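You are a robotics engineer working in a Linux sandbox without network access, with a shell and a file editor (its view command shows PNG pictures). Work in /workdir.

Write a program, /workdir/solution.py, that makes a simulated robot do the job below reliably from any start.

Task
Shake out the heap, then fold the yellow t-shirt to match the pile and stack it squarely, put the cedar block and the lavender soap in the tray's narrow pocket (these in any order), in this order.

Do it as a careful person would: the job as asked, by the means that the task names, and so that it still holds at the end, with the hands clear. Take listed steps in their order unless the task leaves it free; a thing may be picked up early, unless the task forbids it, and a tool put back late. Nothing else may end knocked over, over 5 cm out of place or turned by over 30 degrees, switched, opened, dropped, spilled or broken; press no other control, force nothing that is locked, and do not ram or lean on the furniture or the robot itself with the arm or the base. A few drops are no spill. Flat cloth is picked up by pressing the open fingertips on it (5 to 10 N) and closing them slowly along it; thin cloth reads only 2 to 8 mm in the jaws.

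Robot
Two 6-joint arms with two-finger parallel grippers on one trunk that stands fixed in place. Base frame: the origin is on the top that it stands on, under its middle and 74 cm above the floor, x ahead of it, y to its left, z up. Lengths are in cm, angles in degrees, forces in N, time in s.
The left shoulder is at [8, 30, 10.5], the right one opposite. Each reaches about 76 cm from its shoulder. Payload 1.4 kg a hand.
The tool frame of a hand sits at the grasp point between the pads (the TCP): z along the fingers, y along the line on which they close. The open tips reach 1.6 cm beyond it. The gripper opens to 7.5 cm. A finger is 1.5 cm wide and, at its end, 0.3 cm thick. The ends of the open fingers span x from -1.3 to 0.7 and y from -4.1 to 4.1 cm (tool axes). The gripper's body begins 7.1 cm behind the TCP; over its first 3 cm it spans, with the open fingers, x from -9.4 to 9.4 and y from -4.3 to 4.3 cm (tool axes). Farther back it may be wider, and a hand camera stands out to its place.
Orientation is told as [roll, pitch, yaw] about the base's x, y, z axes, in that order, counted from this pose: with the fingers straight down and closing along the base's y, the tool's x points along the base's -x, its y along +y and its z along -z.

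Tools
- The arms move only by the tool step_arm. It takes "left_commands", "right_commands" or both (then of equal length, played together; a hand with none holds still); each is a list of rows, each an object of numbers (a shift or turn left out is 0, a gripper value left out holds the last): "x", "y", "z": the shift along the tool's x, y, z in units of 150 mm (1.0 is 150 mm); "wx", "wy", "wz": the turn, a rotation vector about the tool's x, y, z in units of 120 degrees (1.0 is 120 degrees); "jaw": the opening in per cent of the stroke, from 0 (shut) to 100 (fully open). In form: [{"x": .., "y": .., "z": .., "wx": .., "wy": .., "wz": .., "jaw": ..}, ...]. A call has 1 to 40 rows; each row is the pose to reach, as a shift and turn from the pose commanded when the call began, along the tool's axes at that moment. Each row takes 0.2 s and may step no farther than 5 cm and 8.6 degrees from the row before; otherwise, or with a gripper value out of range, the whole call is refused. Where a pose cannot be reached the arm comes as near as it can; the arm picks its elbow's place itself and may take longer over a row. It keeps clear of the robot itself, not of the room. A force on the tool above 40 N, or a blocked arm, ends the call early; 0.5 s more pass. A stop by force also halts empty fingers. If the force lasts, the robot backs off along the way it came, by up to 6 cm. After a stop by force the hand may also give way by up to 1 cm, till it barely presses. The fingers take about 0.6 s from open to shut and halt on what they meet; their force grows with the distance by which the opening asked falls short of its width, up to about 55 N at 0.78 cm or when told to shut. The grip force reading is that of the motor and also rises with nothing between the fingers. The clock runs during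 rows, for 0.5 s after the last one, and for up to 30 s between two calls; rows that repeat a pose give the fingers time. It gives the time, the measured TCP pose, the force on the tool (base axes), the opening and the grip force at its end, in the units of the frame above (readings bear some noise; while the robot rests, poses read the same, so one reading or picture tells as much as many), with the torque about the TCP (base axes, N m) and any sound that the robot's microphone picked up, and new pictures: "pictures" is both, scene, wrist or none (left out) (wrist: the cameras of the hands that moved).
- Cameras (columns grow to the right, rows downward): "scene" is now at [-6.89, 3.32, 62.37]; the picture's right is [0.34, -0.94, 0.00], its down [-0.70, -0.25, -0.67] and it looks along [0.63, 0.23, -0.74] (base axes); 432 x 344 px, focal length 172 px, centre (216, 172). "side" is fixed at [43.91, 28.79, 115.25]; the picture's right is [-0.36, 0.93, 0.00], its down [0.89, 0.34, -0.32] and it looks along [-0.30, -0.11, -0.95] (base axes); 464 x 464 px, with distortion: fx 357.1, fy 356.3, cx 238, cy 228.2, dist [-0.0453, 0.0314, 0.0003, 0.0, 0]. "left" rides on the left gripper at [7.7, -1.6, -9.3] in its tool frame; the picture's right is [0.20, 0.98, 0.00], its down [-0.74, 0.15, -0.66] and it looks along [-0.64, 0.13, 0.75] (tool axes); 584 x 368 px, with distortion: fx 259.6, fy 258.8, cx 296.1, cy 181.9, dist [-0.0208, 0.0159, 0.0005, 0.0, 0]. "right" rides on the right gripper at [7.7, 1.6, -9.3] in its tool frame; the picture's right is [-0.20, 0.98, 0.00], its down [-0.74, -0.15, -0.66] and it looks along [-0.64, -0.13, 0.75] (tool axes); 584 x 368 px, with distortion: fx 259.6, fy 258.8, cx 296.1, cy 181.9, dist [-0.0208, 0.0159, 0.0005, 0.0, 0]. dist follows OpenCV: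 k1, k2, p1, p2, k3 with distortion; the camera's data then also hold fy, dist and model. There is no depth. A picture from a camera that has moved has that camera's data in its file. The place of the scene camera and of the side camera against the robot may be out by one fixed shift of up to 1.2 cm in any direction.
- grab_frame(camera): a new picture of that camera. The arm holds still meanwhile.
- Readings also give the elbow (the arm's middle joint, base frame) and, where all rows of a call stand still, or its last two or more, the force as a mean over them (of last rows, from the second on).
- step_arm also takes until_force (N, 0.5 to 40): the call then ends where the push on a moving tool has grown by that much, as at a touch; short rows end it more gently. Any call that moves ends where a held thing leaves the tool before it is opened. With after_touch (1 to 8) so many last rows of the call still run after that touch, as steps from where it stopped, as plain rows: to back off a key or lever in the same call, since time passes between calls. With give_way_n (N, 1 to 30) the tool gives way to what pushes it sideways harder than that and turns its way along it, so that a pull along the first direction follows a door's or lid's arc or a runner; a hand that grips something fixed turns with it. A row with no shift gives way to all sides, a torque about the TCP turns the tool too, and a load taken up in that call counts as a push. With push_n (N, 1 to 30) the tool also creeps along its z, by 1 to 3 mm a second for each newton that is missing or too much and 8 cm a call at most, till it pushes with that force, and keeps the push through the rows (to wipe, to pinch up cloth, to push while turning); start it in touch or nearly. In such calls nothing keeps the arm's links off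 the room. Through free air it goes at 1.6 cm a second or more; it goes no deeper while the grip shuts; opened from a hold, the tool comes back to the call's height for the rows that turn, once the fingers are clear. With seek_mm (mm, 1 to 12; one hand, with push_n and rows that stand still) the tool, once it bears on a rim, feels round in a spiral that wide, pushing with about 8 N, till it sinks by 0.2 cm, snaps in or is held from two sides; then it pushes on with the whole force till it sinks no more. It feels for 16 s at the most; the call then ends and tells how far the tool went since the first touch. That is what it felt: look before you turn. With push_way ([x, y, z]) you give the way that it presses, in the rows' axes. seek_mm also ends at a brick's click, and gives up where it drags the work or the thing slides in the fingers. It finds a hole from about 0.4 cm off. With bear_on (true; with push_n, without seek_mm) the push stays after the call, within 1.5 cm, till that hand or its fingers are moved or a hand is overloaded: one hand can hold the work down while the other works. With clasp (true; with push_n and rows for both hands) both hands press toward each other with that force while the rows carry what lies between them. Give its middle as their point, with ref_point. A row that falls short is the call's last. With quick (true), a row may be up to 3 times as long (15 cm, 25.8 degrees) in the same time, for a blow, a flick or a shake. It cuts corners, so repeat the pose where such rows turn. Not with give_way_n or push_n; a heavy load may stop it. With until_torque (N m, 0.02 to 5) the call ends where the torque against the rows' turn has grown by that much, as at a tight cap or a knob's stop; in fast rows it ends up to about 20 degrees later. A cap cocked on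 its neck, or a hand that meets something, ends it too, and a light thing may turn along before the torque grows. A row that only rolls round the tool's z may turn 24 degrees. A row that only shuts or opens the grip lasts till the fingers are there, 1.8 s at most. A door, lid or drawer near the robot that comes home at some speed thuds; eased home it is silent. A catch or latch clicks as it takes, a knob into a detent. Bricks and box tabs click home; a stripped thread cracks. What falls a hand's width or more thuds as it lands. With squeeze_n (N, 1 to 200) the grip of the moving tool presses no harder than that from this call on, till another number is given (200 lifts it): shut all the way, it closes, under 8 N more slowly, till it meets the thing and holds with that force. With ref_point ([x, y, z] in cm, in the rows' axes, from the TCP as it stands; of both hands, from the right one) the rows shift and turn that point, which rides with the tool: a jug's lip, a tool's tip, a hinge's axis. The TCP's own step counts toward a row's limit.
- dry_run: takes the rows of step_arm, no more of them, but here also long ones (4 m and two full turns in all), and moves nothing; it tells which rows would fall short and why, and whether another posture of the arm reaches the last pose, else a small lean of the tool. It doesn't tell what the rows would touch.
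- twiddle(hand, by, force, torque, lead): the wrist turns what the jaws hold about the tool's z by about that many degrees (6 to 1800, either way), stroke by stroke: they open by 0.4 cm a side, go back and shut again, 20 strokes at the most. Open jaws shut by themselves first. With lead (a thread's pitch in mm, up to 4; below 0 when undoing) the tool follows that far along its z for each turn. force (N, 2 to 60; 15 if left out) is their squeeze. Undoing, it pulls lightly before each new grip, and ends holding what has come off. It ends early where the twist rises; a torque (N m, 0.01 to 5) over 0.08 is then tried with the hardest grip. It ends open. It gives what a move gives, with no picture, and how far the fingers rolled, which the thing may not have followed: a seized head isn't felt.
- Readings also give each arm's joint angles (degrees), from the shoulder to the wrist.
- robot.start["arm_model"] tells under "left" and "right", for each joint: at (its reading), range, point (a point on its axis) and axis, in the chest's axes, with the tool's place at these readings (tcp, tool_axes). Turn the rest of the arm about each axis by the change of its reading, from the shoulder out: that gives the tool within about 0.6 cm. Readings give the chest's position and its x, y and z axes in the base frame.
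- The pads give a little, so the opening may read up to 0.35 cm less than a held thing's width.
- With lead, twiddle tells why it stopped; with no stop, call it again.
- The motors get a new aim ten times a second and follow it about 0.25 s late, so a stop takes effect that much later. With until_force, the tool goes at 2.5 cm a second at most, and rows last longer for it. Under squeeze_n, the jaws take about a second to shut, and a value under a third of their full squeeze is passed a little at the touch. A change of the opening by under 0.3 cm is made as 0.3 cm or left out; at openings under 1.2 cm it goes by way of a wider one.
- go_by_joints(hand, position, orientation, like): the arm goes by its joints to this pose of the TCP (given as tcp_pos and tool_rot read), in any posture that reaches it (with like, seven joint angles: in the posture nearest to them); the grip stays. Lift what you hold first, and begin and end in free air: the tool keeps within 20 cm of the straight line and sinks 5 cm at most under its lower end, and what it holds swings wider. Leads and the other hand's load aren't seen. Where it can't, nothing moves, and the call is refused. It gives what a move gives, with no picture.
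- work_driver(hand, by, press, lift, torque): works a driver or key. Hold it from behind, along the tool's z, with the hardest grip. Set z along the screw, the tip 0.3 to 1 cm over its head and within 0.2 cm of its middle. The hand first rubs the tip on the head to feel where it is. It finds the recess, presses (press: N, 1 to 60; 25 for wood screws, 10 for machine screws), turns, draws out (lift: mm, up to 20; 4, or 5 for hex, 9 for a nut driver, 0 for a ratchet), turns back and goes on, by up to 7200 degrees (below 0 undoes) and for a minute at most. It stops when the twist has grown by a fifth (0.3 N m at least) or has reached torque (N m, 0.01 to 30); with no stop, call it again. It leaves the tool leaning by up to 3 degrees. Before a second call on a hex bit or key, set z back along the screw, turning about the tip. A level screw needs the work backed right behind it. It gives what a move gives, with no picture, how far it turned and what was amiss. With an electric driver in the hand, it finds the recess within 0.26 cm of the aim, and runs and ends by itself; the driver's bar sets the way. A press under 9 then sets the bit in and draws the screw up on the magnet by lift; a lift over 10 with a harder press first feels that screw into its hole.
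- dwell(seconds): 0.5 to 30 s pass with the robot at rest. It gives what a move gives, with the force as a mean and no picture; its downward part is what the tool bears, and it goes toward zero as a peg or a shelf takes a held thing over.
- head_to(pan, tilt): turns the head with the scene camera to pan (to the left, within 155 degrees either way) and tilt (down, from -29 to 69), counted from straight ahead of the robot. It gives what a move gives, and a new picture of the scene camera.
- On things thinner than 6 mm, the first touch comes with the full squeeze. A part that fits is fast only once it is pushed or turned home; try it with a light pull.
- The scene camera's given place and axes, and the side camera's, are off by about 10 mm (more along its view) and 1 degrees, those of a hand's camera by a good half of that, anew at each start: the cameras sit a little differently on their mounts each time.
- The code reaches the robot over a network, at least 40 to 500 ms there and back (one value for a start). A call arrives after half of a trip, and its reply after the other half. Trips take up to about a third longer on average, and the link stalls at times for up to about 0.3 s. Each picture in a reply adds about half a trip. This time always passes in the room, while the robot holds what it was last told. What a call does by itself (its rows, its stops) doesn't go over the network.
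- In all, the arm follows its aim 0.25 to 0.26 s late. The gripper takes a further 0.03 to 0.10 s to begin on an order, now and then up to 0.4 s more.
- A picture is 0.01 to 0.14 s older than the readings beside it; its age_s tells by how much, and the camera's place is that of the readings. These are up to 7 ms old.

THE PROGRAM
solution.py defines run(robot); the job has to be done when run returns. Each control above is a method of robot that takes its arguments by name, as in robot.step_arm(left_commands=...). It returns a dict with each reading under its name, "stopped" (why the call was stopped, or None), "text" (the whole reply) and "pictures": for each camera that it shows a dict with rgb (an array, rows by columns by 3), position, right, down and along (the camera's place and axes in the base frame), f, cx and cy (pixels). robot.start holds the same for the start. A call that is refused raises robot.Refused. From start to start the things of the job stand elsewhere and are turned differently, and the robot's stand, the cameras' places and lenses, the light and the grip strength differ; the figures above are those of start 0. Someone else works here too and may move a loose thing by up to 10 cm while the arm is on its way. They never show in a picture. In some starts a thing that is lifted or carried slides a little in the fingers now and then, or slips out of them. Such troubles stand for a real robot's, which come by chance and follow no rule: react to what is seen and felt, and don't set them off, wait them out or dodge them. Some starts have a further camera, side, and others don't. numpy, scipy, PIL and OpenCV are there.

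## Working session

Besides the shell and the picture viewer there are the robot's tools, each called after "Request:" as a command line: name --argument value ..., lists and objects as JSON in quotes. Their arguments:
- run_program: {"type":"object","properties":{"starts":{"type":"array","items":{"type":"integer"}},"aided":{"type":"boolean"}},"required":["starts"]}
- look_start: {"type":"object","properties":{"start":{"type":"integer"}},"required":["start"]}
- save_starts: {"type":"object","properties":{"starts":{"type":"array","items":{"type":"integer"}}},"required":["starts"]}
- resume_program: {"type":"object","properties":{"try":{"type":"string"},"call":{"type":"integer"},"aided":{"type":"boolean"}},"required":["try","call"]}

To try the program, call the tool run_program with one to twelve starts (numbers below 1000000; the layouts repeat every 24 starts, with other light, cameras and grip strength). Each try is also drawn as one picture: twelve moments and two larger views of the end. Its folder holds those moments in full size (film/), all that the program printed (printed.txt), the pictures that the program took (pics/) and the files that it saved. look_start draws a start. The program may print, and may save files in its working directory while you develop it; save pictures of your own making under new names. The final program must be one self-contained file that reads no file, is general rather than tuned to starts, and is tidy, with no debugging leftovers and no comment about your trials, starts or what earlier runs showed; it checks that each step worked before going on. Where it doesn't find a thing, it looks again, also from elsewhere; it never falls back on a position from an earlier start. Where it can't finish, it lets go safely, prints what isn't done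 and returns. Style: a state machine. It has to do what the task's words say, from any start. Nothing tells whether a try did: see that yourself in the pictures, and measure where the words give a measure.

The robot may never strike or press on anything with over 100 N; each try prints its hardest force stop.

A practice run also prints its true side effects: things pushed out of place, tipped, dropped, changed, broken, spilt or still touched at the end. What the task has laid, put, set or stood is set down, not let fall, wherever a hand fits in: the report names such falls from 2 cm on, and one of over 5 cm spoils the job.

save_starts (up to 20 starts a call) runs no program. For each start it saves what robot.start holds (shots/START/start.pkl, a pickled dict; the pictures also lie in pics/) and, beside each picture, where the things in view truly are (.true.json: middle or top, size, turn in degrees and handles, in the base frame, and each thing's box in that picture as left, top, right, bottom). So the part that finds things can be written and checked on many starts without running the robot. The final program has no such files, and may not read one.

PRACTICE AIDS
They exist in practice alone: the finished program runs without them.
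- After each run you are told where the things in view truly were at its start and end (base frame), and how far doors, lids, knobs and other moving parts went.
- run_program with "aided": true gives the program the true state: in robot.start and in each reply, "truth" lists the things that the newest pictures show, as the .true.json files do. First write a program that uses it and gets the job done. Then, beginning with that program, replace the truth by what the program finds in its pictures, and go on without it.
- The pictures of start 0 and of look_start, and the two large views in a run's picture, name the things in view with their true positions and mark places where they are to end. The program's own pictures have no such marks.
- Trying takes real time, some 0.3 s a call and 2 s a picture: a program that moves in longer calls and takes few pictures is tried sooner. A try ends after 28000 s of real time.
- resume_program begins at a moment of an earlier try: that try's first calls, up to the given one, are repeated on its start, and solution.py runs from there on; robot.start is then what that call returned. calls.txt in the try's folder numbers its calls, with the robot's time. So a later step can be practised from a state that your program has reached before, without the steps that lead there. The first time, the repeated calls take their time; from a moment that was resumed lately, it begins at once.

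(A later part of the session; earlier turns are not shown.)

```bash
cd /workdir; cat src/a_head.py src/b_see.py src/c_shape.py
```

```text
"""Shake out and fold the yellow t-shirt, stack it on the pile, then stow the block and the soap.

Lengths are in cm and angles in degrees, in the robot's base frame.
"""
from collections import namedtuple

import cv2
import numpy as np
from scipy import ndimage
from scipy.optimize import least_squares
from scipy.spatial.transform import Rotation, Slerp

HANDS = ("left", "right")
SIDE = {"left": 1, "right": -1}
THINGS = {"block": (5.0, 3.2, 2.0), "soap": (5.6, 3.4, 2.0)}    # length, width and height


class Trouble(Exception):
    """A step did not give the result that the next one needs."""


def vec(*values):
    return np.array(values, float)


def unit(v):
    return np.asarray(v, float) / (np.linalg.norm(v) + 1e-9)


def bearing(v):
    return float(np.degrees(np.arctan2(v[1], v[0])))


def heading(angle):
    return vec(np.cos(np.radians(angle)), np.sin(np.radians(angle)))


def left_of(v):
    return vec(-v[1], v[0])


def wrapped(angle, period=360):
    return (angle + period / 2) % period - period / 2


# ---------------------------------------------------------------- pictures

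# Colours as (log red/green, log blue/green), counted from the table's own colour.
TINTS = {"shirt": (0.29, -0.57), "block": (0.58, -0.15), "soap": (0.19, 0.33), "pile": (0.23, 0.38),
         "tray": (0.2, 0.08)}
PLATE_X, PLATE_Y, PLATE_Z = (2.6, 9.3), 20.0, 0.2     # inner ends of the arms' mounting plates
Box = namedtuple("Box", "middle yaw size contrast")    # size: along the yaw's heading and across it


class Picture:
    """A camera picture with its pose; `mount` is a correction (shift, turn) in the camera's axes."""

    def __init__(self, data, mount=np.zeros(6)):
        self.data = data
        axes = np.array([data["right"], data["down"], data["along"]], float).T
        self.position = np.array(data["position"], float) + axes @ mount[:3]
        self.axes = axes @ Rotation.from_rotvec(np.radians(mount[3:])).as_matrix()
        self.matrix = np.array([[data["f"], 0, data["cx"]], [0, data.get("fy", data["f"]), data["cy"]], [0, 0, 1]])
        self.distortion = np.array(data.get("dist", np.zeros(5)), float)

    def pixels(self, points):
        x, y, z = np.moveaxis((np.asarray(points, float) - self.position) @ self.axes, -1, 0)
        z = np.maximum(z, 1e-3)
        x, y = np.clip(x / z, -3, 3), np.clip(y / z, -3, 3)
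        k1, k2, p1, p2, k3 = self.distortion
        r = x * x + y * y
        gain = 1 + r * (k1 + r * (k2 + r * k3))
        x, y = x * gain + 2 * p1 * x * y + p2 * (r + 2 * x * x), y * gain + p1 * (r + 2 * y * y) + 2 * p2 * x * y
        return np.stack([x, y], -1) * self.matrix.diagonal()[:2] + self.matrix[:2, 2]

    def rays(self, pixels):
        flat = cv2.undistortPoints(np.array(pixels, float).reshape(-1, 1, 2), self.matrix, self.distortion)[:, 0]
        return np.c_[flat, np.ones(len(flat))] @ self.axes.T

    def places(self, pixels, z):
        rays = self.rays(pixels)
        return self.position[:2] + rays[:, :2] * ((z - self.position[2]) / rays[:, 2])[:, None]


class Plan:
    """A picture redrawn from above on the level z: rows run along x, columns along y."""

    def __init__(self, picture, xs, ys, z, table_tint=(0, 0), cell=0.25):
        self.origin, self.cell, self.z, self.eye = vec(xs[0], ys[0]), cell, z, picture.position
        self.x, self.y = np.meshgrid(np.arange(*xs, cell), np.arange(*ys, cell), indexing="ij")
        u, v = np.moveaxis(picture.pixels(np.dstack([self.x, self.y, 0 * self.x + z])).astype(np.float32), -1, 0)
        rgb = np.asarray(picture.data["rgb"], np.float32)
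        self.seen = (u > 1) & (v > 1) & (u < rgb.shape[1] - 2) & (v < rgb.shape[0] - 2)
        self.rgb = cv2.remap(cv2.GaussianBlur(rgb, (0, 0), 0.5), u, v, cv2.INTER_LINEAR, None, cv2.BORDER_REPLICATE)
        red, self.light, blue = np.moveaxis(np.log(self.rgb + 6), -1, 0)
        self.red, self.blue = red - self.light - table_tint[0], blue - self.light - table_tint[1]

    def points(self, mask):
        return np.c_[self.x[mask], self.y[mask]]

    def sample(self, field, points):
        cells = np.moveaxis((np.asarray(points, float) - self.origin) / self.cell, -1, 0)
        return ndimage.map_coordinates(np.asarray(field, np.float32), cells, order=1, mode="nearest")

    def smooth(self, field, cm):
        return cv2.GaussianBlur(np.asarray(field, np.float32), (0, 0), cm / self.cell)

    def disc(self, radius):
        return cv2.getStructuringElement(cv2.MORPH_ELLIPSE, (2 * round(radius / self.cell) + 1,) * 2)

    def opened(self, mask, radius):
        return cv2.morphologyEx(mask.astype(np.uint8), cv2.MORPH_OPEN, self.disc(radius)) > 0

    def closed(self, mask, radius):
        return cv2.morphologyEx(mask.astype(np.uint8), cv2.MORPH_CLOSE, self.disc(radius)) > 0

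    def area(self, mask):
        return mask.sum() * self.cell ** 2

    def blobs(self, mask, least):
        """The connected parts of a mask that are at least so large, largest first."""
        count, labels, stats, _ = cv2.connectedComponentsWithStats(mask.astype(np.uint8))
        order = sorted(range(1, count), key=lambda i: -stats[i, cv2.CC_STAT_AREA])
        return [labels == i for i in order if stats[i, cv2.CC_STAT_AREA] * self.cell ** 2 >= least]

    def outline(self, mask):
        contours, _ = cv2.findContours(mask.astype(np.uint8), cv2.RETR_EXTERNAL, cv2.CHAIN_APPROX_NONE)
        return max(contours, key=len)[:, 0, ::-1] * self.cell + self.origin

    def likeness(self, name, spread=22):
        """What share of the way from the table's colour to the named one each place shows."""
        tint = vec(*TINTS[name])
        along = (self.red * tint[0] + self.blue * tint[1]) / (tint @ tint)
        off = wrapped(np.degrees(np.arctan2(self.blue, self.red)) - bearing(tint))
        return np.clip(along, 0, 1) * (self.seen & (np.abs(off) < spread))

    def box(self, field, middle, yaw, size, heights, reach, swing, give=0.0):
        """Fits an upright box to where `field` is high, within a reach and a swing of the guess.

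        Its sides may give by so much from the size. Gives middle, yaw, size and the contrast at the sides.
        """
        steps = np.arange(-round(reach * 10), round(reach * 10) + 1) / 10
        allowed = np.abs(steps[:, None] + steps) <= give + 0.01
        fits = []
        for turn in yaw + np.linspace(-swing, swing, 25):
            drops = []
            for side in range(4):
                normal, half, breadth = heading(turn + 90 * side), size[side % 2] / 2, size[1 - side % 2] / 2
                z = heights[int((self.eye[:2] - middle) @ normal < half)]
                rim = middle + (half + steps)[:, None, None] * normal + np.linspace(-0.75, 0.75, 14)[:, None] * breadth * left_of(normal)
                rim = self.eye[:2] + (rim - self.eye[:2]) * (self.eye[2] - self.z) / (self.eye[2] - z)
                drops.append(sum(self.sample(field, rim - d * normal) - self.sample(field, rim + d * normal) for d in (0.2, 0.5)).mean(1) / 2)
            pairs = [np.where(allowed, drops[axis][:, None] + drops[axis + 2], -9) for axis in (0, 1)]
            moved = np.array([steps[list(np.unravel_index(pair.argmax(), pair.shape))] for pair in pairs])
            shift = (moved[:, 0] - moved[:, 1]) / 2
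            fits.append(Box(middle + shift[0] * heading(turn) + shift[1] * heading(turn + 90), turn,
                            size + moved.sum(1), sum(pair.max() for pair in pairs) / 4))
        return max(fits, key=lambda fit: fit.contrast)

    def frame(self, lines, middle, yaw, reach, swing):
        """Fits a frame of thin bright lines, within a reach and a swing of the guess: (middle, yaw, contrast).

        `lines` gives the offsets of those that cross the yaw's heading, and of those that run along it.
        """
        steps, fits = np.arange(-reach, reach, 0.1), []
        for turn in yaw + np.arange(-swing, swing + 0.1, 0.5):
            place, contrast = middle, 0
            for axis, offsets in enumerate(lines):
                normal = heading(turn + 90 * axis)
                run = np.linspace(-0.8, 0.8, 30)[:, None] * max(lines[1 - axis]) * left_of(normal)
                at = place + np.add.outer(steps, offsets)[..., None, None] * normal + run
                sides = [self.sample(self.light, at) - self.sample(self.light, at + d * normal) for d in (-0.7, 0.7)]
                ridges = np.clip(np.minimum(*sides) + sum(sides) / 4, -0.05, 0.3).mean((1, 2))
                place, contrast = place + steps[ridges.argmax()] * normal, contrast + ridges.max() / 2
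            fits.append(Box(place, turn, None, contrast))
        return max(fits, key=lambda fit: fit.contrast)

    def greenest(self):
        """The table's colour, where it fills a good part of the plan."""
        red, blue = self.smooth(self.red, 0.5)[self.seen], self.smooth(self.blue, 0.5)[self.seen]
        bare = red < np.percentile(red, 20) + 0.05
        return vec(np.median(red[bare]), np.median(blue[bare]))


def fit_line(u, v, keep=0.7):
    """v = a + b u through the points that agree best; gives (a, b) and those points."""
    chosen = np.abs(v - np.median(v)) <= np.quantile(np.abs(v - np.median(v)), keep)
    for _ in range(5):
        b, a = np.polyfit(u[chosen], v[chosen], 1)
        miss = np.abs(v - a - b * u)
        chosen = miss <= max(np.quantile(miss, keep), 0.15)
    return (a, b), chosen


def plate_end(picture, tint, side):
    """The pixel of the middle of a mounting plate's inner end."""
    plan = Plan(picture, (-5, 17), sorted((side * 12, side * 32)), PLATE_Z, tint, cell=0.1)
    bare = plan.light - 1.5 * np.clip(plan.red + plan.blue, -0.1, 0.35)
    middle, half = vec(np.mean(PLATE_X), side * PLATE_Y), np.ptp(PLATE_X) / 2
    shifts = np.stack(np.meshgrid(*[np.arange(-4.5, 4.5, 0.1)] * 2), -1).reshape(-1, 1, 2)
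    end = [(x, 0) for x in np.linspace(0.6 - half, half - 0.6, 12)]
    edges = [(end, (0, -side))] + [([(s * half, side * y) for y in np.linspace(0.6, 4, 8)], (s, 0)) for s in (1, -1)]
    score = 0
    for points, normal in edges:
        at, step = middle + shifts + points, 0.25 * vec(*normal)
        score = score + np.sqrt(np.maximum((plan.sample(bare, at + step) - plan.sample(bare, at - step)).mean(1), 0))
    return picture.pixels(np.r_[middle + shifts[score.argmax(), 0], PLATE_Z])


def table_edge(picture, tint, axis, sign, span):
    """Pixels on a straight edge of the table: the front one (axis 0, sign 1) or the right one (1, -1)."""
    plan = Plan(picture, (-16, 76), (-76, 34), 0, tint)
    table = np.hypot(plan.smooth(plan.red, 0.4), plan.smooth(plan.blue, 0.4)) < 0.13
    normal, along = sign * np.eye(2)[axis], np.arange(*span, 0.5)
    lines = np.stack(np.meshgrid(np.arange(28, 70, 0.25), np.arange(-0.07, 0.071, 0.01)), -1).reshape(-1, 2)
    rims = (lines[:, :1] + lines[:, 1:] * along)[..., None] * normal + along[:, None] * np.eye(2)[1 - axis]
    drops = plan.sample(plan.light, rims - 0.7 * normal) - plan.sample(plan.light, rims + 0.7 * normal)
    drops = np.clip(drops, 0, 0.8) * plan.sample(table & plan.seen, rims - 1.5 * normal)
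    best = drops.sum(1).argmax()
    rim, steps = rims[best][drops[best] > 0.5 * drops[best].max()], np.arange(-1.2, 1.21, 0.1)
    falls = np.maximum(-np.diff(plan.sample(np.exp(plan.light), rim[:, None] + steps[:, None] * normal)), 0) ** 2
    rim = rim + (falls @ (steps[1:] - 0.05) / (falls.sum(1) + 1e-6))[:, None] * normal
    rim = rim[fit_line(rim[:, 1 - axis], rim[:, axis])[1]]
    return picture.pixels(np.c_[rim, np.zeros(len(rim))])


def calibrate(data):
    """From a view of the table: the head camera's mounting error, the table's colour, front x and right y."""
    picture = Picture(data)
    tint = Plan(picture, (-6, 32), (-19, 19), 0).greenest()
    ends = [plate_end(picture, tint, side) for side in (1, -1)]
    front, right = table_edge(picture, tint, 0, 1, (-34, 30)), table_edge(picture, tint, 1, -1, (-12, 48))

    def misses(mount):
        trial = Picture(data, mount)
        plates = trial.places(ends, PLATE_Z) - [(np.mean(PLATE_X), side * PLATE_Y) for side in (1, -1)]
        xs, ys = trial.places(front, 0)[:, 0], trial.places(right, 0)[:, 1]
        return np.r_[plates.ravel() / 0.12, (xs - xs.mean()) / (0.04 * len(xs) ** 0.5),
                     (ys - ys.mean()) / (0.06 * len(ys) ** 0.5), mount / [0.7, 0.7, 1.1, 0.7, 0.7, 0.7]]

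    mount = least_squares(misses, np.zeros(6)).x
    picture = Picture(data, mount)
    return mount, tint, picture.places(front, 0)[:, 0].mean(), picture.places(right, 0)[:, 1].mean()


# ---------------------------------------------------------------- outlines

def resampled(outline, step=0.25):
    """A closed outline as evenly spaced, lightly smoothed points that run anticlockwise."""
    if cv2.contourArea(outline.astype(np.float32), oriented=True) < 0:
        outline = outline[::-1]
    ring = ndimage.gaussian_filter1d(outline, 1.2, axis=0, mode="wrap")
    ring = np.vstack([ring, ring[:1]])
    run = np.r_[0, np.cumsum(np.linalg.norm(np.diff(ring, axis=0), axis=1))]
    return np.stack([np.interp(np.arange(0, run[-1], step), run, ring[:, i]) for i in (0, 1)], -1)


def corners(ring, arm=2.5, least=35):
    """The outward corners of a resampled outline: (point, outward direction, bend)."""
    n = int(arm / 0.25)
    before, after = ring - np.roll(ring, n, 0), np.roll(ring, -n, 0) - ring
    bend = wrapped(np.degrees(np.arctan2(after[:, 1], after[:, 0]) - np.arctan2(before[:, 1], before[:, 0])))
    peaks = np.flatnonzero((bend == ndimage.maximum_filter1d(bend, n, mode="wrap")) & (bend > least))
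    return [(ring[i], unit(unit(before[i]) - unit(after[i])), bend[i]) for i in peaks]


def opposite_tips(ring, eye):
    """Two sharp corners far apart, left one first. What lies behind a heap counts less: it may be the heap's top."""
    found, middle = corners(ring), ring.mean(0)
    away = unit(middle - eye[:2])

    def merit(a, b):
        behind = sum(max(0, (p - middle) @ away) for p in (a[0], b[0]))
        return np.linalg.norm(a[0] - b[0]) + 0.06 * (min(a[2], 90) + min(b[2], 90)) - 0.35 * behind

    pairs = [(a, b) for a in found for b in found if a[0][1] > b[0][1] + 6]
    if not pairs:
        raise Trouble("the shirt shows no corners to take")
    return max(pairs, key=lambda pair: merit(*pair))


def side_line(points, normal, span):
    """The straight edge that bounds these points towards `normal`, within a span to the left of it: (normal, offset)."""
    along, out = points @ left_of(normal), points @ normal
    stations = [s for s in np.arange(*span, 0.5) if (np.abs(along - s) < 0.25).any()]
    if len(stations) < 6:
        raise Trouble("an edge of the shirt is not in view")
    (a, b), _ = fit_line(np.array(stations), np.array([out[np.abs(along - s) < 0.25].max() for s in stations]))
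    return unit(normal - b * left_of(normal)), a / np.hypot(1, b)


def hull_moments(points):
    """The middle, the stretch (two numbers for its amount and direction) and the area of the points' hull."""
    m = cv2.moments(cv2.convexHull(np.float32(points)))
    area = m["m00"] + 1e-9
    return vec(m["m10"], m["m01"]) / area, vec(m["mu20"] - m["mu02"], 2 * m["mu11"]) / area, area


def small_things(plan, name, where):
    """What looks like the named thing, as (misfit, middle, yaw of its length), the best match first."""
    length, width, height = THINGS[name]
    like = plan.likeness(name, 20) * (plan.light > np.median(plan.light[plan.seen]) - 0.8) * where
    tinted, found = plan.likeness(name, 90) > 0.5, []
    for part in plan.blobs(plan.closed(like > 0.5, 1.2), 5):
        part = ndimage.binary_fill_holes(part | tinted & (cv2.dilate(part.astype(np.uint8), plan.disc(0.75)) > 0))
        middle, stretch, area = hull_moments(plan.points(part))
        rise = (middle - plan.eye[:2]) * height / (plan.eye[2] - plan.z)
        signs = np.array([(a, b, c) for a in (-0.5, 0.5) for b in (-0.5, 0.5) for c in (-0.5, 0.5)])
        models = [hull_moments(signs @ [length * heading(yaw), width * heading(yaw + 90), rise]) for yaw in range(180)]
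        misses = [np.linalg.norm(model[1] - stretch) + 2 * abs(np.log(area / model[2])) for model in models]
        found.append((min(misses) + 2 * (1 - like[part].mean()), middle, int(np.argmin(misses))))
    return sorted(found, key=lambda thing: thing[0])
```

```bash
cd /workdir; cat src/d_move.py; cat dev/wrap.py; cat dev/gapcheck.py
```

```text
# ---------------------------------------------------------------- arms
# A pose is (x, y, z, yaw, pitch, roll). With pitch the fingers point ahead along the yaw's heading and
# both tips stay level; with roll they point to the left of it, along the line on which they close.

DOWN = np.diag([-1.0, 1, -1])
SHOULDER = {hand: vec(6, 30 * SIDE[hand], 10.5) for hand in HANDS}
UPPER_ARM, FOREARM, WRIST, HAND, CRANK = 26.4, 25.22, 7.4, 16.63, 4.4
JOINT_RANGE = vec(-148, -88, 10, -74, 2, -118), vec(173, 118, 161, 101.7, 178, 118)
TIPS = 1.6                                              # how far the fingertips reach beyond the TCP


def pose(place, z, yaw=0.0, pitch=0.0, roll=0.0):
    return vec(place[0], place[1], z, yaw, pitch, roll)


def posture(hand, place, axes):
    """The six joint angles, in radians, that bring the tool to a place with these axes."""
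    x, z = axes[..., 0], axes[..., 2]
    wrist = place - CRANK * x - HAND * z - SHOULDER[hand]
    swing = np.arctan2(wrist[..., 1], wrist[..., 0])
    cos, sin = np.cos(swing), np.sin(swing)
    dip = wrapped(np.arctan2(z[..., 0] * cos + z[..., 1] * sin, z[..., 2]) - np.pi / 2, 2 * np.pi) + np.pi / 2
    out, up = np.hypot(wrist[..., 0], wrist[..., 1]) - 2 - WRIST * np.sin(dip), wrist[..., 2] - WRIST * np.cos(dip)
    elbow = np.arccos(np.clip((out ** 2 + up ** 2 - UPPER_ARM ** 2 - FOREARM ** 2) / (2 * UPPER_ARM * FOREARM), -1, 1))
    lift = np.arctan2(out, up) - np.arctan2(FOREARM * np.sin(elbow), UPPER_ARM + FOREARM * np.cos(elbow))
    aside = np.pi / 2 + np.arcsin(np.clip(z[..., 1] * cos - z[..., 0] * sin, -1, 1))
    unrolled = np.stack([cos * np.cos(dip), sin * np.cos(dip), -np.sin(dip)], -1)
    roll = np.arctan2((x * np.cross(z, unrolled)).sum(-1), (x * unrolled).sum(-1))
    return np.stack([swing, lift, elbow, dip - lift - elbow, aside, roll], -1)


def joint_margin(hand, place, axes):
    """By how many degrees the arm's joints stay inside their range; negative where it cannot reach."""
    joints = np.degrees(posture(hand, place, axes)) * (-SIDE[hand], 1, 1, 1, 1, 1)
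    return np.minimum(joints - JOINT_RANGE[0], JOINT_RANGE[1] - joints).min(-1)


def plain_axes(poses):
    return Rotation.from_euler("ZYX", np.asarray(poses)[..., 3:] * (1, -1, 1), degrees=True).as_matrix() @ DOWN


def tool_axes(hand, poses):
    """The tool's axes for each pose, leaning away from the shoulder as far as reaching it takes."""
    away = poses[:, :2] - SHOULDER[hand][:2]
    pivot = np.c_[away[:, 1], -away[:, 0], np.zeros(len(poses))] / np.linalg.norm(away, axis=1)[:, None]
    upright, leans = plain_axes(poses), np.radians(np.arange(0, 110, 3.0))
    trials = Rotation.from_rotvec((pivot[:, None] * leans[:, None]).reshape(-1, 3)).as_matrix()
    spare = joint_margin(hand, poses[:, None, :3], trials.reshape(len(poses), -1, 3, 3) @ upright[:, None]) - 3
    first = np.where((spare >= 0).any(1), (spare >= 0).argmax(1), spare.argmax(1))
    rows, before = np.arange(len(poses)), np.maximum(first - 1, 0)
    back = np.clip(spare[rows, first] / (spare[rows, first] - spare[rows, before] + 1e-9), 0, 1)
    lean = leans[first] - back * (leans[first] - leans[before])
    return Rotation.from_rotvec(pivot * lean[:, None]).as_matrix() @ upright


def by_tips(hand, wanted):
    """The pose that brings the fingertips, rather than the TCP, over the wanted place."""
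    return wanted - np.r_[TIPS * tool_axes(hand, wanted[None])[0, :2, 2], 0, 0, 0, 0]


def row_between(start, end):
    shift = start[1].T @ (end[0] - start[0]) / 15
    turn = np.degrees(Rotation.from_matrix(start[1].T @ end[1]).as_rotvec()) / 120
    return dict(zip(("x", "y", "z", "wx", "wy", "wz"), map(float, np.r_[shift, turn])))


class Arms:
    """Keeps track of what each hand was last told, since all rows count from that."""

    def __init__(self, robot):
        self.robot, self.reading = robot, robot.start
        self.aim = {hand: self.measured(hand) for hand in HANDS}
        self.pose = {hand: self.measured_pose(hand) for hand in HANDS}
        self.unsure = set(HANDS)

    def measured(self, hand):
        axes = Rotation.from_euler("xyz", self.reading[hand + "_tool_rot"], degrees=True).as_matrix() @ DOWN
        return np.array(self.reading[hand + "_tcp_pos"], float), axes

    def measured_pose(self, hand):
        roll, pitch, yaw = self.reading[hand + "_tool_rot"]
        return np.r_[self.reading[hand + "_tcp_pos"], yaw, -pitch, roll]

    def opening(self, hand):
        return self.reading[hand + "_opening"]

    def call(self, name, **arguments):
        self.reading = {**self.reading, "stopped": None, **getattr(self.robot, name)(**arguments)}
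        return self.reading

    def step(self, rows, **options):
        """Plays one call of (place, axes, jaw) rows for each hand; tells whether it ran to its end."""
        commands = {hand + "_commands": [dict(row_between(self.aim[hand], row), **row[2]) for row in rows[hand]]
                    for hand in rows}
        reply = self.call("step_arm", **commands, **options)
        whole = not reply["stopped"] and "out of reach" not in reply["text"]
        for hand in rows:
            self.aim[hand] = rows[hand][-1][:2] if whole else self.measured(hand)
            if not whole:
                self.pose[hand] = self.measured_pose(hand)
                self.unsure.add(hand)
        return whole

    def settle(self, hand):
        """In free air: sets the hand's aim outright, after a call has left it in doubt."""
        axes = tool_axes(hand, self.pose[hand][None])[0]
        angles = Rotation.from_matrix(axes @ DOWN).as_euler("xyz", degrees=True)
        reply = self.call("go_by_joints", hand=hand, position=self.pose[hand][:3].tolist(), orientation=angles.tolist())
        if reply["stopped"]:
            self.aim[hand], self.pose[hand] = self.measured(hand), self.measured_pose(hand)
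            raise Trouble("the %s arm was stopped" % hand)
        self.aim[hand] = self.pose[hand][:3].copy(), axes
        self.unsure.discard(hand)

    def can_reach(self, ways):
        """Whether the hands can pass through these poses without meeting the robot."""
        commands = {hand + "_commands": [row_between(self.aim[hand], row) for row in
                                         zip(np.array(way)[:, :3], tool_axes(hand, np.array(way)))]
                    for hand, way in ways.items()}
        return "fall short" not in self.robot.dry_run(**commands)["text"]


class Motion:
    """A way for one or both hands, built leg by leg and then played."""

    def __init__(self, arms, hands):
        self.arms, self.grip, self.quick = arms, {hand: {} for hand in hands}, False
        self.pose = {hand: arms.pose[hand] for hand in hands}
        self.last = {hand: arms.aim[hand] for hand in hands}
        self.rows = {hand: [] for hand in hands}

    def jaw(self, cm, hands=HANDS):
        self.grip.update({hand: {"jaw": float(np.clip(cm / 0.075, 0, 100))} for hand in self.grip if hand in hands})
        return self

    def to(self, poses, speed=24):
        """On to these poses, at so many cm a second at the most."""
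        step, turn = speed / 5, np.radians(8.3 if speed < 25 else min(speed / 2.5, 24))
        self.quick |= speed >= 25
        places, turns, effort = {}, {}, 1e-6
        for hand in self.rows:
            way = np.linspace(self.pose[hand], poses.get(hand, self.pose[hand]), 25)
            places[hand] = np.vstack([self.last[hand][0], way[1:, :3]])
            turns[hand] = Rotation.from_matrix(np.concatenate([[self.last[hand][1]], tool_axes(hand, way[1:])]))
            effort = np.maximum(effort, np.linalg.norm(np.diff(places[hand], axis=0), axis=1) / step)
            effort = np.maximum(effort, (turns[hand][:-1].inv() * turns[hand][1:]).magnitude() / turn)
            self.pose[hand] = way[-1]
        run = np.r_[0, np.cumsum(effort)]
        marks = np.linspace(0, run[-1], int(np.ceil(run[-1])) + 1)[1:]
        for hand in self.rows:
            stops = np.stack([np.interp(marks, run, places[hand][:, i]) for i in range(3)], -1)
            self.rows[hand] += [(*row, self.grip[hand]) for row in zip(stops, Slerp(run, turns[hand])(marks).as_matrix())]
            self.last[hand] = self.rows[hand][-1][:2]
        return self

    def travel(self, poses):
        """On through free air, giving the arms' own shoulders a wide berth."""
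        bends = {}
        for hand, end in poses.items():
            start = self.pose[hand]
            share = (SHOULDER[hand][1] - start[1]) / (end[1] - start[1] + 1e-9)
            bend = start + share * (end - start)
            if 0 < share < 1 and bend[0] < 25:
                bends[hand] = np.r_[25, bend[1], max(bend[2], 11), bend[3:]]
        if bends:
            self.to({hand: bends.get(hand, (self.pose[hand] + end) / 2) for hand, end in poses.items()}, 50)
        return self.to(poses, 50)

    def by(self, x=0.0, y=0.0, z=0.0, speed=24):
        return self.to({hand: self.pose[hand] + (x, y, z, 0, 0, 0) for hand in self.rows}, speed)

    def wait(self, rows):
        """Rows that all but stand still, so that each takes its usual time whatever the fingers do."""
        for hand, (place, axes) in self.last.items():
            self.rows[hand] += [(place + (0, 0, 0.06 * (i % 2)), axes, self.grip[hand]) for i in range(rows - 1, -1, -1)]
        return self

    def shut(self, rows):
        """Fingers that rub on cloth close slowly, and stay where they are when the call ends."""
        for hand, (place, axes) in self.jaw(0).last.items():
            self.rows[hand].append((place, axes, self.grip[hand]))
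        return self.wait(rows)

    def play(self, pictures=None, slack=0.0, **options):
        """Tells whether the hands got to the end, or were held up within the slack of it."""
        count = len(next(iter(self.rows.values())))
        if self.quick:
            options["quick"] = True
        self.arms.pose.update(self.pose)
        for first in range(0, count, 40):
            if pictures and first + 40 >= count:
                options["pictures"] = pictures
            if not self.arms.step({hand: rows[first:first + 40] for hand, rows in self.rows.items()}, **options):
                return all(np.linalg.norm((self.arms.pose[hand] - self.pose[hand])[:3]) < slack for hand in self.rows)
        return True
"""Development harness: logs calls and truth, takes side pictures."""
import glob,os,time,traceback,builtins,numpy as np
def log(*a):
    with open('log.txt','a') as f: builtins.print(*a,file=f)
def number(): return int(os.getcwd().split('start')[-1].split('_')[0])
class Logged:
    def __init__(s,r,side=True): s.r=r;s.start=r.start;s.Refused=r.Refused;s.n=0;s.t0=time.time();s.side=side;s.truth={};s.take(r.start);s.job=None
    def take(s,r):
        for t in r.get('truth') or []:
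            if t['name']!='folded t-shirt' or t['centre'][2]>2.5: s.truth[t['name']]=t
    def __getattr__(s,name):
        def f(**k):
            r=getattr(s.r,name)(**k); s.n+=1; s.take(r)
            import sys; fr=sys._getframe(1); names=[]
            while fr:
                if isinstance(fr.f_locals.get('self'),s.Job) and not fr.f_code.co_name.startswith('<'): names.append(fr.f_code.co_name)
                fr=fr.f_back
            if name=='dry_run':
                pass
                if 'fall short' in r['text']: log('   dry',' / '.join(l[:110] for l in r['text'].replace('hand would fall short','').replace('the arm would meet','').split('\n') if 'row' in l))
                return r
            line=f"[{s.n}] {name[:4]} {'/'.join(names[::-1])} t={r.get('time_s')} real={time.time()-s.t0:.0f}"+(' STOP:'+str(r['stopped']) if r.get('stopped') else '')
            for h in('left','right'):
                if k.get(h+'_commands') or k.get('hand')==h:
                    line+=f" | {h[0]} {np.round(r[h+'_tcp_pos'],1).tolist()} {np.round(r[h+'_tool_rot']).astype(int).tolist()} F{np.round(r[h+'_contact_force']).astype(int).tolist()} o{r[h+'_opening']} g{r[h+'_finger_force']:.0f}"
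            if name!='grab_frame': log(line.replace(', ',','))
            for l in r.get('text','').split('\n'):
                if l and (not l.startswith(('taken','time_s','left','right','chest','head')) or ' hand ' in l): log('   >',l[:260])
            if s.side and 'scene' in r['pictures'] and s.n>4 and names[-1] not in('survey','clear_area'):
                r2=s.r.grab_frame(camera='side'); s.n+=1; s.take(r2)
                t=s.truth.get('yellow t-shirt')
                if t: log('   shirt',str([t.get('own_corners'),'neck',t.get('neck'),'open',t.get('lies_open'),'top',t.get('top_z')]).replace(' ',''))
            return r
        return f
def load(robot,**k):
    G={}
    for f in sorted(glob.glob('/workdir/src/[a-z]_*.py')): exec(compile(open(f).read(),f,'exec'),G)
    G['print']=log
    if type(robot).__name__=='M2': robot.patch(G)
    R=Logged(robot,**k); R.Job=G['Job']; return G,R
def safe(f):
    def g(robot):
        try: f(robot)
        except Exception as e: log(traceback.format_exc()); builtins.print('EXC',repr(e)[:200])
    return g
exec(open('/workdir/dev/bulk.py').read())
_step=Arms.step
def step(self, rows, **o):
    n=len(next(iter(rows.values())))
    B=[bulk(h,*(map(np.array,zip(*[r[:2] for r in rows[h]])) if h in rows else (np.tile(self.aim[h][0],(n,1)),np.tile(self.aim[h][1],(n,1,1))))) for h in HANDS]
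    g=room(*B); own=np.minimum(*[np.minimum(room(b[:,14:],b[:,:7]),room(b,POLE)) for b in B])
    if g.min()<3 or own.min()<0.5: print('   gap %.1f row %d own %.1f row %d of %d'%(g.min(),g.argmin(),own.min(),own.argmin(),n))
    return _step(self,rows,**o)
Arms.step=step
```

```bash
cd /workdir; cat dev/mock2.py; cat dev/sheet.py dev/strip.py dev/zoom.py dev/t_s1.py; ls runs | tail -30
```

```text
"""Mock with drawn pictures: python3 mock2.py START  (checks logic, row limits, reach)"""
import sys; sys.path.insert(0,'/workdir/dev')
from mock import *
import cv2, cam
def shape(state,front):
    hx=min(front-5,37)
    if state=='spread': return [(hx,19.6),(hx,-11.6),(hx-26,-11.6),(hx-26,-17),(hx-34,-15),(hx-34,24),(hx-26,26),(hx-26,19.6)]
    if state=='fold_near': return [(15,23.5),(15,-3),(9,-6),(9,-13),(15,-16),(26,-19),(36,-19),(46,-16),(54,-13),(52,-6),(46.3,-3),(46.3,23.5)]
    if state=='draw_in': return [(21,23.5),(21,-17),(26,-19),(36,-19),(46,-16),(54,-13),(52,-6),(46.3,-3),(46.3,23.5)]
    g=float(np.clip(front-36,11.5,17)); dy=float(os.environ.get('DY',0))-3.5; a=17+float(os.environ.get('DX',0))
    if state=='fold_far': return [(g,20+dy),(g,-20+dy),(g+5,-22+dy),(g+15,-22+dy),(g+25,-19+dy),(g+34,-12+dy),(g+29,-4+dy),(g+25.3,-4.5+dy),(g+25.3,20+dy)]
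    strip=lambda g,h:[(g,h+dy),(g,-20+dy),(g+4,-22+dy),(g+15,-22+dy),(g+19,-20+dy),(g+19,h+dy)]
    if state=='draw_out': return strip(g,20)
    if state=='fold_half': return strip(a,20)
    if state in('fetch_tray','draw_up'): return strip(a,-1)
    if state=='stack': return strip(a+1.5,-1)
class M2(Mock):
    def __init__(s,i):
        Mock.__init__(s,i); s.pic=cam.load('/workdir/runs/009_start13/pics/003_scene.png')
    def patch(s,G):
        J=G['Job']; Box=G['Box']; view=J.view; T={t['name']:t for t in s.start['truth']}
        tray=[t for n,t in T.items() if n=='drawer tray'][0]; s.tray=np.r_[tray.get('centre',tray.get('top'))[:2],2.]; s.things={'block':np.array([30,-20.]),'soap':np.array([20,-22.])}
        def v(job,*a,**k):
            fr=sys._getframe(1);names=[]
            while fr:
                if fr.f_locals.get('self') is job: names.append(fr.f_code.co_name)
                fr=fr.f_back
            poly=shape(names[-1],job.front); job.look()
            if poly:
                P=G['Picture'](s.pic,job.mount); im=s.pic['rgb'].copy()
                col=im[tuple(P.pixels([20,-12,0])[::-1].astype(int))].astype(float)
                cv2.fillPoly(im,[P.pixels([(10,40,0),(52,40,0),(52,-40,0),(10,-40,0)]).astype(np.int32)],col.tolist())
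                cv2.fillPoly(im,[(P.pixels(np.c_[poly,np.full(len(poly),.5)])*8).astype(np.int32)],np.clip(col*np.exp([.29,0,-.57])*1.2,0,255).tolist(),shift=3)
                job.arms.reading=dict(job.arms.reading,pictures={'scene':dict(s.pic,rgb=im)})
            return view(job,*a,**k)
        J.view=v
        J.find_pile=lambda job,*a,**k: np.array([3.4,0])
        J.find_tray=lambda job,*a,**k: s.tray.copy()
        slide=J.slide_tray
        def sl(job,tray,places): slide(job,tray,places); s.tray=np.array(places[-1],float)
        J.slide_tray=sl
        J.find=lambda job,name:(s.things[name],20)
        put=J.put
        def pt(job,hand,place,yaws): put(job,hand,place,yaws); s.things[s.held]=np.array(place,float)
        J.put=pt
        def small(plan,name,where): s.held=name; s.width=3.3; return [(0,s.things[name],20)]
        G['small_things']=small
        take=J.take
        def tk(job,hand,name,*a,**k):
            try: return take(job,hand,name,*a,**k)
            except G['Trouble'] as e:
                if 'missed' not in str(e): raise
                return 0
        J.take=tk
        s.rec=[]; step=G['Arms'].step
        def st(arms,rows,**o):
            fr=sys._getframe(1);names=[]
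            while fr:
                if type(fr.f_locals.get('self')) is J: names.append(fr.f_code.co_name)
                fr=fr.f_back
            for i in range(len(next(iter(rows.values())))): s.rec.append(('/'.join(names[::-1][:2]),[(rows[h][i] if h in rows else arms.aim[h])[:2] for h in G['HANDS']]))
            return step(arms,rows,**o)
        G['Arms'].step=st
        G['Plan'].greenest=lambda p,g=G['Plan'].greenest: g(p) if p.seen.any() else np.zeros(2)
    def reply(s,pics=()):
        s.st['stopped']=None
        r=Mock.reply(s,[p for p in pics if p!='scene'])
        if 'scene' in pics: r['pictures']['scene']=s.pic
        return r
    def grab_frame(s,camera): return {'pictures':s.reply([camera])['pictures'],'text':''}
    def step_arm(s,**k):
        r=Mock.step_arm(s,**k); r['left_finger_force']=r['right_finger_force']=50; return r
    def dry_run(s,**k): return {'text':'ok'}
if __name__=='__main__':
    i=int(sys.argv[1]);d=f'/tmp/mock_start{i}';os.makedirs(d,exist_ok=True);os.chdir(d)
    if os.path.exists('log.txt'): os.remove('log.txt')
    m=M2(i);runpy.run_path(sys.argv[2] if len(sys.argv)>2 else '/workdir/solution.py')['run'](m);print('mock time',m.st['time_s'])
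    if os.environ.get('REC'): pickle.dump(m.rec,open(os.environ['REC'],'wb'))
"""sheet.py RUN cam cols(comma list of indices or all) starts...  -> out/a.png ; ortho views with state names"""
import sys,glob,re
from cam import *
run,c,cols=sys.argv[1],sys.argv[2],sys.argv[3];L=[];S=float(__import__('os').environ.get('S',4.6))
rows=[]
for s in sys.argv[4:]:
    F=sorted(glob.glob(f'/workdir/runs/{run}_start{s}/pics/*_{c}.png'))[1:]
    idx=range(len(F)) if cols=='all' else [int(i) for i in cols.split(',')]
    row=[]
    for i in idx:
        if -len(F)<=i<len(F):
            a=ortho(load(F[i]),xr=(2,58),yr=(-28,36),s=S,gridl=False);cv2.putText(a,f'{s} {F[i].split("/")[-1][:3]}',(3,14),0,.5,(0,255,255),1);row.append(a)
        else: row.append(np.zeros((10,10,3),np.uint8))
    rows.append(row)
n=int(__import__('os').environ.get('N',0)) or max(map(len,rows))
for r in rows: L+=r+[np.zeros((10,10,3),np.uint8)]*(-len(r)%n)
cv2.imwrite('/workdir/out/a.png',grid(L,n))
"""strip.py RUNDIR cam x0 x1 y0 y1 z scale ncol [first] : ortho views of all pictures of a camera"""
import sys,glob
from cam import *
d,c=sys.argv[1:3]; x0,x1,y0,y1,z,S=map(float,sys.argv[3:9]); n=int(sys.argv[9]); sl=eval('slice(%s)'%sys.argv[10].replace(':',',')) if len(sys.argv)>10 else slice(None)
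L=[]
for f in sorted(glob.glob(f'/workdir/runs/{d}/pics/*_{c}.png'))[sl]:
    a=ortho(load(f),(x0,x1),(y0,y1),S,z,False); cv2.putText(a,f.split('/')[-1][:3],(3,14),0,.5,(0,255,255),1); L.append(a)
cv2.imwrite('/workdir/out/a.png',grid(L,n))
"""zoom.py NCOL SCALE HALF run/pic:x,y,z ... : ortho close-ups"""
import sys
from cam import *
n,S,H=int(sys.argv[1]),float(sys.argv[2]),float(sys.argv[3]); L=[]
for a in sys.argv[4:]:
    f,c=a.split(':'); r,p=f.split('/'); x,y,z=map(float,c.split(','))
    im=ortho(load(f'/workdir/runs/{r}/pics/{p}.png'),(x-H,x+H),(y-H,y+H),S,z,False); cv2.putText(im,r[-3:]+' '+p,(3,14),0,.5,(0,255,255),1); L.append(im)
cv2.imwrite('/workdir/out/a.png',grid(L,n))
import sys,glob
from cam import *
G={}
for f in sorted(glob.glob('/workdir/src/[a-z]_*.py')): exec(compile(open(f).read(),f,'exec'),G)
globals().update({k:v for k,v in G.items() if not k.startswith('__')})
L=[];S=15
for r in sys.argv[1:]:
    d=f'/workdir/runs/{r}/pics/'; F=sorted(glob.glob(d+'*_scene.png'))
    c=load(F[1]); mount,tint,front,right=calibrate(c)
    P=Plan(Picture(c,mount),(-4,max(front+1.5,50)),(right,48),0.5,tint)
    m=ndimage.binary_fill_holes(P.blobs(P.opened((P.likeness('shirt')>.5)&(P.x<front+1.5),.3),40)[0])
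    tips=opposite_tips(resampled(P.outline(m)),P.eye); mid=P.points(m).mean(0)
    for cc,mt in ((c,mount),(load(sorted(glob.glob(d+'*_side.png'))[0]),np.zeros(6))):
        Q=Plan(Picture(cc,mt),(mid[0]-16,mid[0]+16),(mid[1]-16,mid[1]+16),0.5,cell=1/S)
        im=np.ascontiguousarray(np.clip(Q.rgb,0,255).astype(np.uint8)[::-1,::-1,::-1]); px=lambda p:(int((mid[1]+16-p[1])*S),int((mid[0]+16-p[0])*S))
        if cc is c:
            across=unit(tips[0][0]-tips[1][0])
            for h,(tip,o,_) in zip(HANDS,tips):
                o=unit(o+SIDE[h]*across); g=tip-1.4*o
                for s in(-2,2): cv2.line(im,px(g+s*o+.75*left_of(o)),px(g+s*o-.75*left_of(o)),(255,0,0),2)
        cv2.putText(im,r,(3,14),0,.5,(0,255,255),1); L.append(im)
cv2.imwrite('/workdir/out/a.png',grid(L[0::2]+L[1::2],len(L)//2))
015_start284
015_start59
015_start81
016_start196
017_start196
018_start196
019_start196
020_start109
020_start13
020_start133
020_start157
020_start181
020_start205
020_start37
020_start61
020_start85
021_start196
022_start13
022_start37
022_start61
022_start85
023_start13
024_start196
025_start196
026_start196
027_start196
028_start196
029_start196
030_start196
031_start196
```

```bash
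cd /workdir/dev; ls ../runs | grep ^015; for s in 196 81 284; do ls ../runs/015_start$s/pics | grep side | tr '\n' ' '; echo; done; S=3.6 python3 sheet.py 015 side 1,2,3,4,5,6 196 81 284 59; cat /workdir/runs/015_start196/log.txt | cut -c1-230 | head -70
```

```text
015_start108
015_start123
015_start13
015_start152
015_start182
015_start196
015_start218
015_start24
015_start246
015_start284
015_start59
015_start81
000_side.json 000_side.png 061_side.json 061_side.png 069_side.json 069_side.png 072_side.json 072_side.png 079_side.json 079_side.png 084_side.json 084_side.png 
000_side.json 000_side.png 029_side.json 029_side.png 
000_side.json 000_side.png 030_side.json 030_side.png 036_side.json 036_side.png 039_side.json 039_side.png 044_side.json 044_side.png 051_side.json 051_side.png 
{'hem': 'x', 'mid': -4}
[1] step survey t=2.3 real=1 | l [24.3,42.0,15.1] [0,0,0] F[1,1,0] o7.5 g0 | r [24.1,-42.0,15.0] [0,0,0] F[2,0,2] o7.5 g0
[2] go_b survey t=3.2 real=2 | l [24.2,42.0,15.0] [0,0,0] F[2,1,1] o7.5 g0
[3] go_b survey t=4.2 real=3 | r [24.0,-42.0,15.0] [0,1,0] F[2,-1,0] o7.5 g0
[4] head survey t=5.7 real=5
[6] step clear_area/take t=8.1 real=9 | r [31.8,-18.4,10.8] [0,0,-9] F[-2,-1,-1] o7.5 g0
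take block [ 32.07431793 -18.19229126] 80.53767395019531 (array([ 33.31470108, -18.61536789]), 78.69007110595703)
[7] step clear_area/take t=12.5 real=12 | r [32.1,-18.1,2.2] [1,0,-9] F[-1,0,1] o4.96 g22
[9] step clear_area/put t=15.8 real=16 | r [36.2,-35.0,2.3] [0,-1,0] F[-1,0,2] o4.96 g22
[10] step clear_area/put/let_go/aside t=18.9 real=19 | r [24.2,-42.2,15.1] [0,0,0] F[4,-1,2] o6.94 g0
[12] step clear_area/take t=20.9 real=22 | r [23.9,-23.8,11.0] [0,0,12] F[0,0,1] o7.5 g0
take soap [ 23.96634483 -23.8449707 ] 101.30993270874023 (array([ 25.15384293, -23.9074688 ]), 98.13010215759279)
[13] step clear_area/take t=27.6 real=26 | r [24.0,-23.8,2.0] [0,0,11] F[2,0,0] o0.0 g1
[14] step clear_area/take t=30.1 real=28 | r [23.9,-23.9,9.6] [0,0,11] F[-1,0,-1] o7.5 g0
[15] step clear_area/take/aside t=31.7 real=30 | r [23.8,-42.1,14.8] [0,0,0] F[-1,1,-2] o7.5 g0
   dry right : row 3 (row 3:  the robot's body; short by 5.7 cm and 0.0 degrees; no clear posture reaches the last po
   dry right : row 3 (row 3:  the robot's body; short by 7.9 cm and 0.0 degrees; no clear posture reaches the last po
   dry right : row 3 (row 3:  the robot's body; short by 6.9 cm and 0.0 degrees; no clear posture reaches the last po
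   dry right : row 3 (row 3:  the robot's body; short by 1.6 cm and 0.0 degrees; no clear posture reaches the last po
   dry right : row 3 (row 3:  the robot's body; short by 7.9 cm and 0.0 degrees; no clear posture reaches the last po
   dry right : row 3 (row 3:  the robot's body; short by 6.0 cm and 0.0 degrees; no clear posture reaches the last po
   dry right : row 3 (row 3:  the robot's body; short by 8.2 cm and 0.0 degrees; no clear posture reaches the last po
   dry right : row 3 (row 3:  the robot's body; short by 8.2 cm and 3.0 degrees; no clear posture reaches the last po
   dry right : row 3 (row 3:  the robot's body; short by 8.1 cm and 0.0 degrees; no clear posture reaches the last po
   dry right : row 2, 3 (row 2:  the robot's body; short by 5.8 cm and 0.0 degrees; no clear posture reaches the last
   dry right : row 2, 3 (row 2: joint 4 at its end (1 is at the shoulder); short by 0.5 cm and 0.0 degrees; no clear 
   dry right : row 3 (row 3:  the robot's body; short by 7.4 cm and 0.0 degrees; no clear posture reaches the last po
   dry right : row 3 (row 3:  the robot's body; short by 7.5 cm and 0.0 degrees; no clear posture reaches the last po
   dry right : row 3 (row 3:  the robot's body; short by 8.0 cm and 0.0 degrees; no clear posture reaches the last po
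   dry right : row 3 (row 3:  the robot's body; short by 4.2 cm and 0.0 degrees; no clear posture reaches the last po
   dry right : row 3 (row 3:  the robot's body; short by 6.2 cm and 0.0 degrees; no clear posture reaches the last po
   dry right : row 3 (row 3:  the robot's body; short by 8.1 cm and 0.0 degrees; no clear posture reaches the last po
   dry right : row 2, 3 (row 2:  the robot's body; short by 1.2 cm and 0.0 degrees; no clear posture reaches the last
   dry right : row 3 (row 3:  the robot's body; short by 8.2 cm and 0.0 degrees; no clear posture reaches the last po
   dry right : row 3 (row 3:  the robot's body; short by 8.5 cm and 7.0 degrees; no clear posture reaches the last po
   dry right : row 2, 3 (row 2:  the robot's body; short by 5.5 cm and 0.0 degrees; no clear posture reaches the last
   dry right : row 3 (row 3:  the robot's body; short by 9.1 cm and 6.0 degrees; no clear posture reaches the last po
[39] step clear_area/take t=39.5 real=42 | r [16.8,-25.6,11.0] [0,0,-6] F[1,0,2] o7.5 g0
take soap [ 16.80882454 -25.62353516] 104.03624439239502 (array([ 18.0723381 , -26.07961845]), 99.46232223510742)
[40] step clear_area/take t=43.5 real=46 | r [16.9,-25.6,2.1] [0,0,-6] F[1,1,0] o6.08 g21
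[42] step clear_area/put t=46.5 real=51 | r [26.2,-35.1,2.2] [0,0,0] F[1,0,0] o6.06 g21
[43] step clear_area/put/let_go/aside t=49.5 real=53 | r [23.9,-42.0,14.8] [0,0,0] F[-2,1,-2] o7.46 g0
[44] step clear_area t=50.6 real=55 | r [23.9,-42.0,14.8] [0,0,0] F[-2,0,-1] o7.46 g0
[47] step shake_out/pinch t=61.9 real=164 | l [16.6,7.2,2.1] [-2,2,38] F[1,1,10] o0.39 g14 | r [33.5,-4.0,2.1] [0,-1,56] F[0,1,5] o0.2 g55
[48] step shake_out/pinch t=69.6 real=232 | l [16.8,6.9,2.0] [-2,2,38] F[0,0,8] o0.43 g6
[49] step shake_out/carry t=74.8 real=300 | l [48.8,26.8,35.5] [24,-42,-39] F[2,0,3] o0.29 g55 | r [48.7,-16.7,35.7] [-15,-49,37] F[4,1,3] o0.18 g55
[50] step shake_out/carry t=78.8 real=343 | l [21.3,23.2,5.2] [0,-1,-1] F[2,0,1] o0.29 g55 | r [16.0,-17.0,6.1] [0,0,10] F[3,1,2] o0.18 g55
[51] step shake_out t=81.2 real=362 | l [21.7,24.2,14.8] [0,0,0] F[-2,-1,-2] o3.99 g0 | r [19.1,-22.8,8.1] [0,0,10] F[1,3,2] o0.18 g55
[52] step shake_out/aside t=82.8 real=377 | l [23.5,42.0,14.9] [0,1,0] F[-2,-2,-2] o3.99 g0
   shirt [[[35.1,-10.0,0.2],[29.1,20.5,0.9],[18.3,21.8,1.2],[18.8,-22.5,5.0]],'neck',[17.0,1.6,1.4],'open',0.43,'top',7.1]
corner [34.52733223 -9.53567831] -32.6017139147198 [ 33.09519055  -8.61972513   0.7        -77.60171391  10.
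   0.        ]
[55] step spread/pinch t=94.3 real=493 | l [33.0,-8.9,2.2] [1,-11,-78] F[-1,2,4] o0.39 g18
[56] step spread/pinch t=102.1 real=625 | l [33.1,-8.9,2.1] [1,-11,-78] F[-3,3,3] o0.5 g6
[57] step spread/carry t=107.1 real=666 | l [50.9,18.8,27.6] [-3,-37,-10] F[2,-2,0] o0.27 g55 | r [50.5,-11.4,36.3] [-46,-34,84] F[2,0,2] o0.18 g55
[58] step spread/carry t=111.3 real=694 | l [18.4,18.7,2.7] [-1,0,-11] F[1,-1,0] o0.27 g55 | r [9.4,-10.9,2.7] [0,-1,70] F[2,2,1] o0.18 g55
   shirt [[[20.0,19.5,0.6],[44.2,23.5,1.3],[48.8,-7.6,-8.3],[11.3,-11.4,0.2]],'neck',[33.4,-18.2,0.2],'open',0.87,'top',3.8]
[60] step fold_near/follow/carry t=115.8 real=722 | l [27.3,19.0,2.9] [-3,19,-10] F[-3,-1,0] o0.27 g55 | r [36.5,-11.3,2.9] [18,6,70] F[-2,0,1] o0.18 g55
[61] step fold_near/let_go/aside t=119.4 real=737 | l [23.9,41.9,14.8] [0,1,0] F[0,-1,0] o2.95 g0 | r [24.2,-42.0,14.9] [0,0,0] F[2,0,2] o2.98 g0
   shirt [[[27.8,20.5,0.5],[44.1,23.5,1.3],[48.1,-7.7,-8.2],[34.4,-10.9,1.0]],'neck',[33.1,-18.3,0.2],'open',0.66,'top',3.5]
[63] step draw_in/pinch t=130.4 real=794 | l [24.5,20.2,2.0] [-3,0,4] F[0,-1,12] o0.29 g55 | r [26.6,-17.2,1.7] [1,0,4] F[1,0,8] o0.32 g21
[64] step draw_in/pinch t=138.1 real=853 | r [26.6,-17.2,1.7] [1,0,3] F[2,2,8] o0.36 g14
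[65] step draw_in/carry t=140.3 real=873 | l [13.3,15.0,2.6] [-1,0,0] F[2,-2,1] o0.28 g55 | r [13.5,-23.0,2.6] [1,-1,0] F[2,0,1] o0.36 g14
[66] step draw_in/let_go/aside t=143.9 real=892 | l [23.9,41.9,14.9] [1,0,0] F[-3,-1,-2] o2.98 g0 | r [23.9,-42.2,14.9] [-1,0,0] F[-1,2,-2] o2.95 g0
   shirt [[[16.1,15.0,0.6],[33.8,17.6,1.0],[44.0,-15.6,0.7],[21.8,-17.5,0.9]],'neck',[19.9,-25.0,0.2],'open',0.73,'top',2.8]
[68] step fold_far/pinch t=150.7 real=924 | l [33.2,15.8,1.6] [1,-1,-88] F[0,0,5] o0.21 g55 | r [43.7,-13.5,1.9] [0,0,91] F[1,1,6] o0.2 g55
[69] step fold_far/follow/carry t=155.1 real=956 | l [25.5,15.8,3.0] [19,0,-89] F[2,-2,1] o0.21 g55 | r [15.9,-14.0,3.3] [-19,0,91] F[0,0,2] o0.18 g55
[70] step fold_far/let_go/aside t=159.1 real=976 | l [23.8,42.0,14.9] [1,0,0] F[-2,-2,-2] o3.01 g0 | r [23.8,-42.0,15.0] [-1,0,0] F[-1,2,0] o2.98 g0
   shirt [[[17.6,15.5,0.6],[24.5,17.3,1.5],[16.4,-16.1,2.3],[23.3,-17.4,0.7]],'neck',[21.6,-24.8,0.2],'open',0.51,'top',3.0]
   dry left : row 8, 9, 10 (row 8:  the other arm; short by 7.4 cm and 7.0 degrees; another posture of the arm reache / right : row 9 (row 9:  the robot's body; short by 1.2 cm and 0.0 degrees; another posture of the arm reaches t
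```

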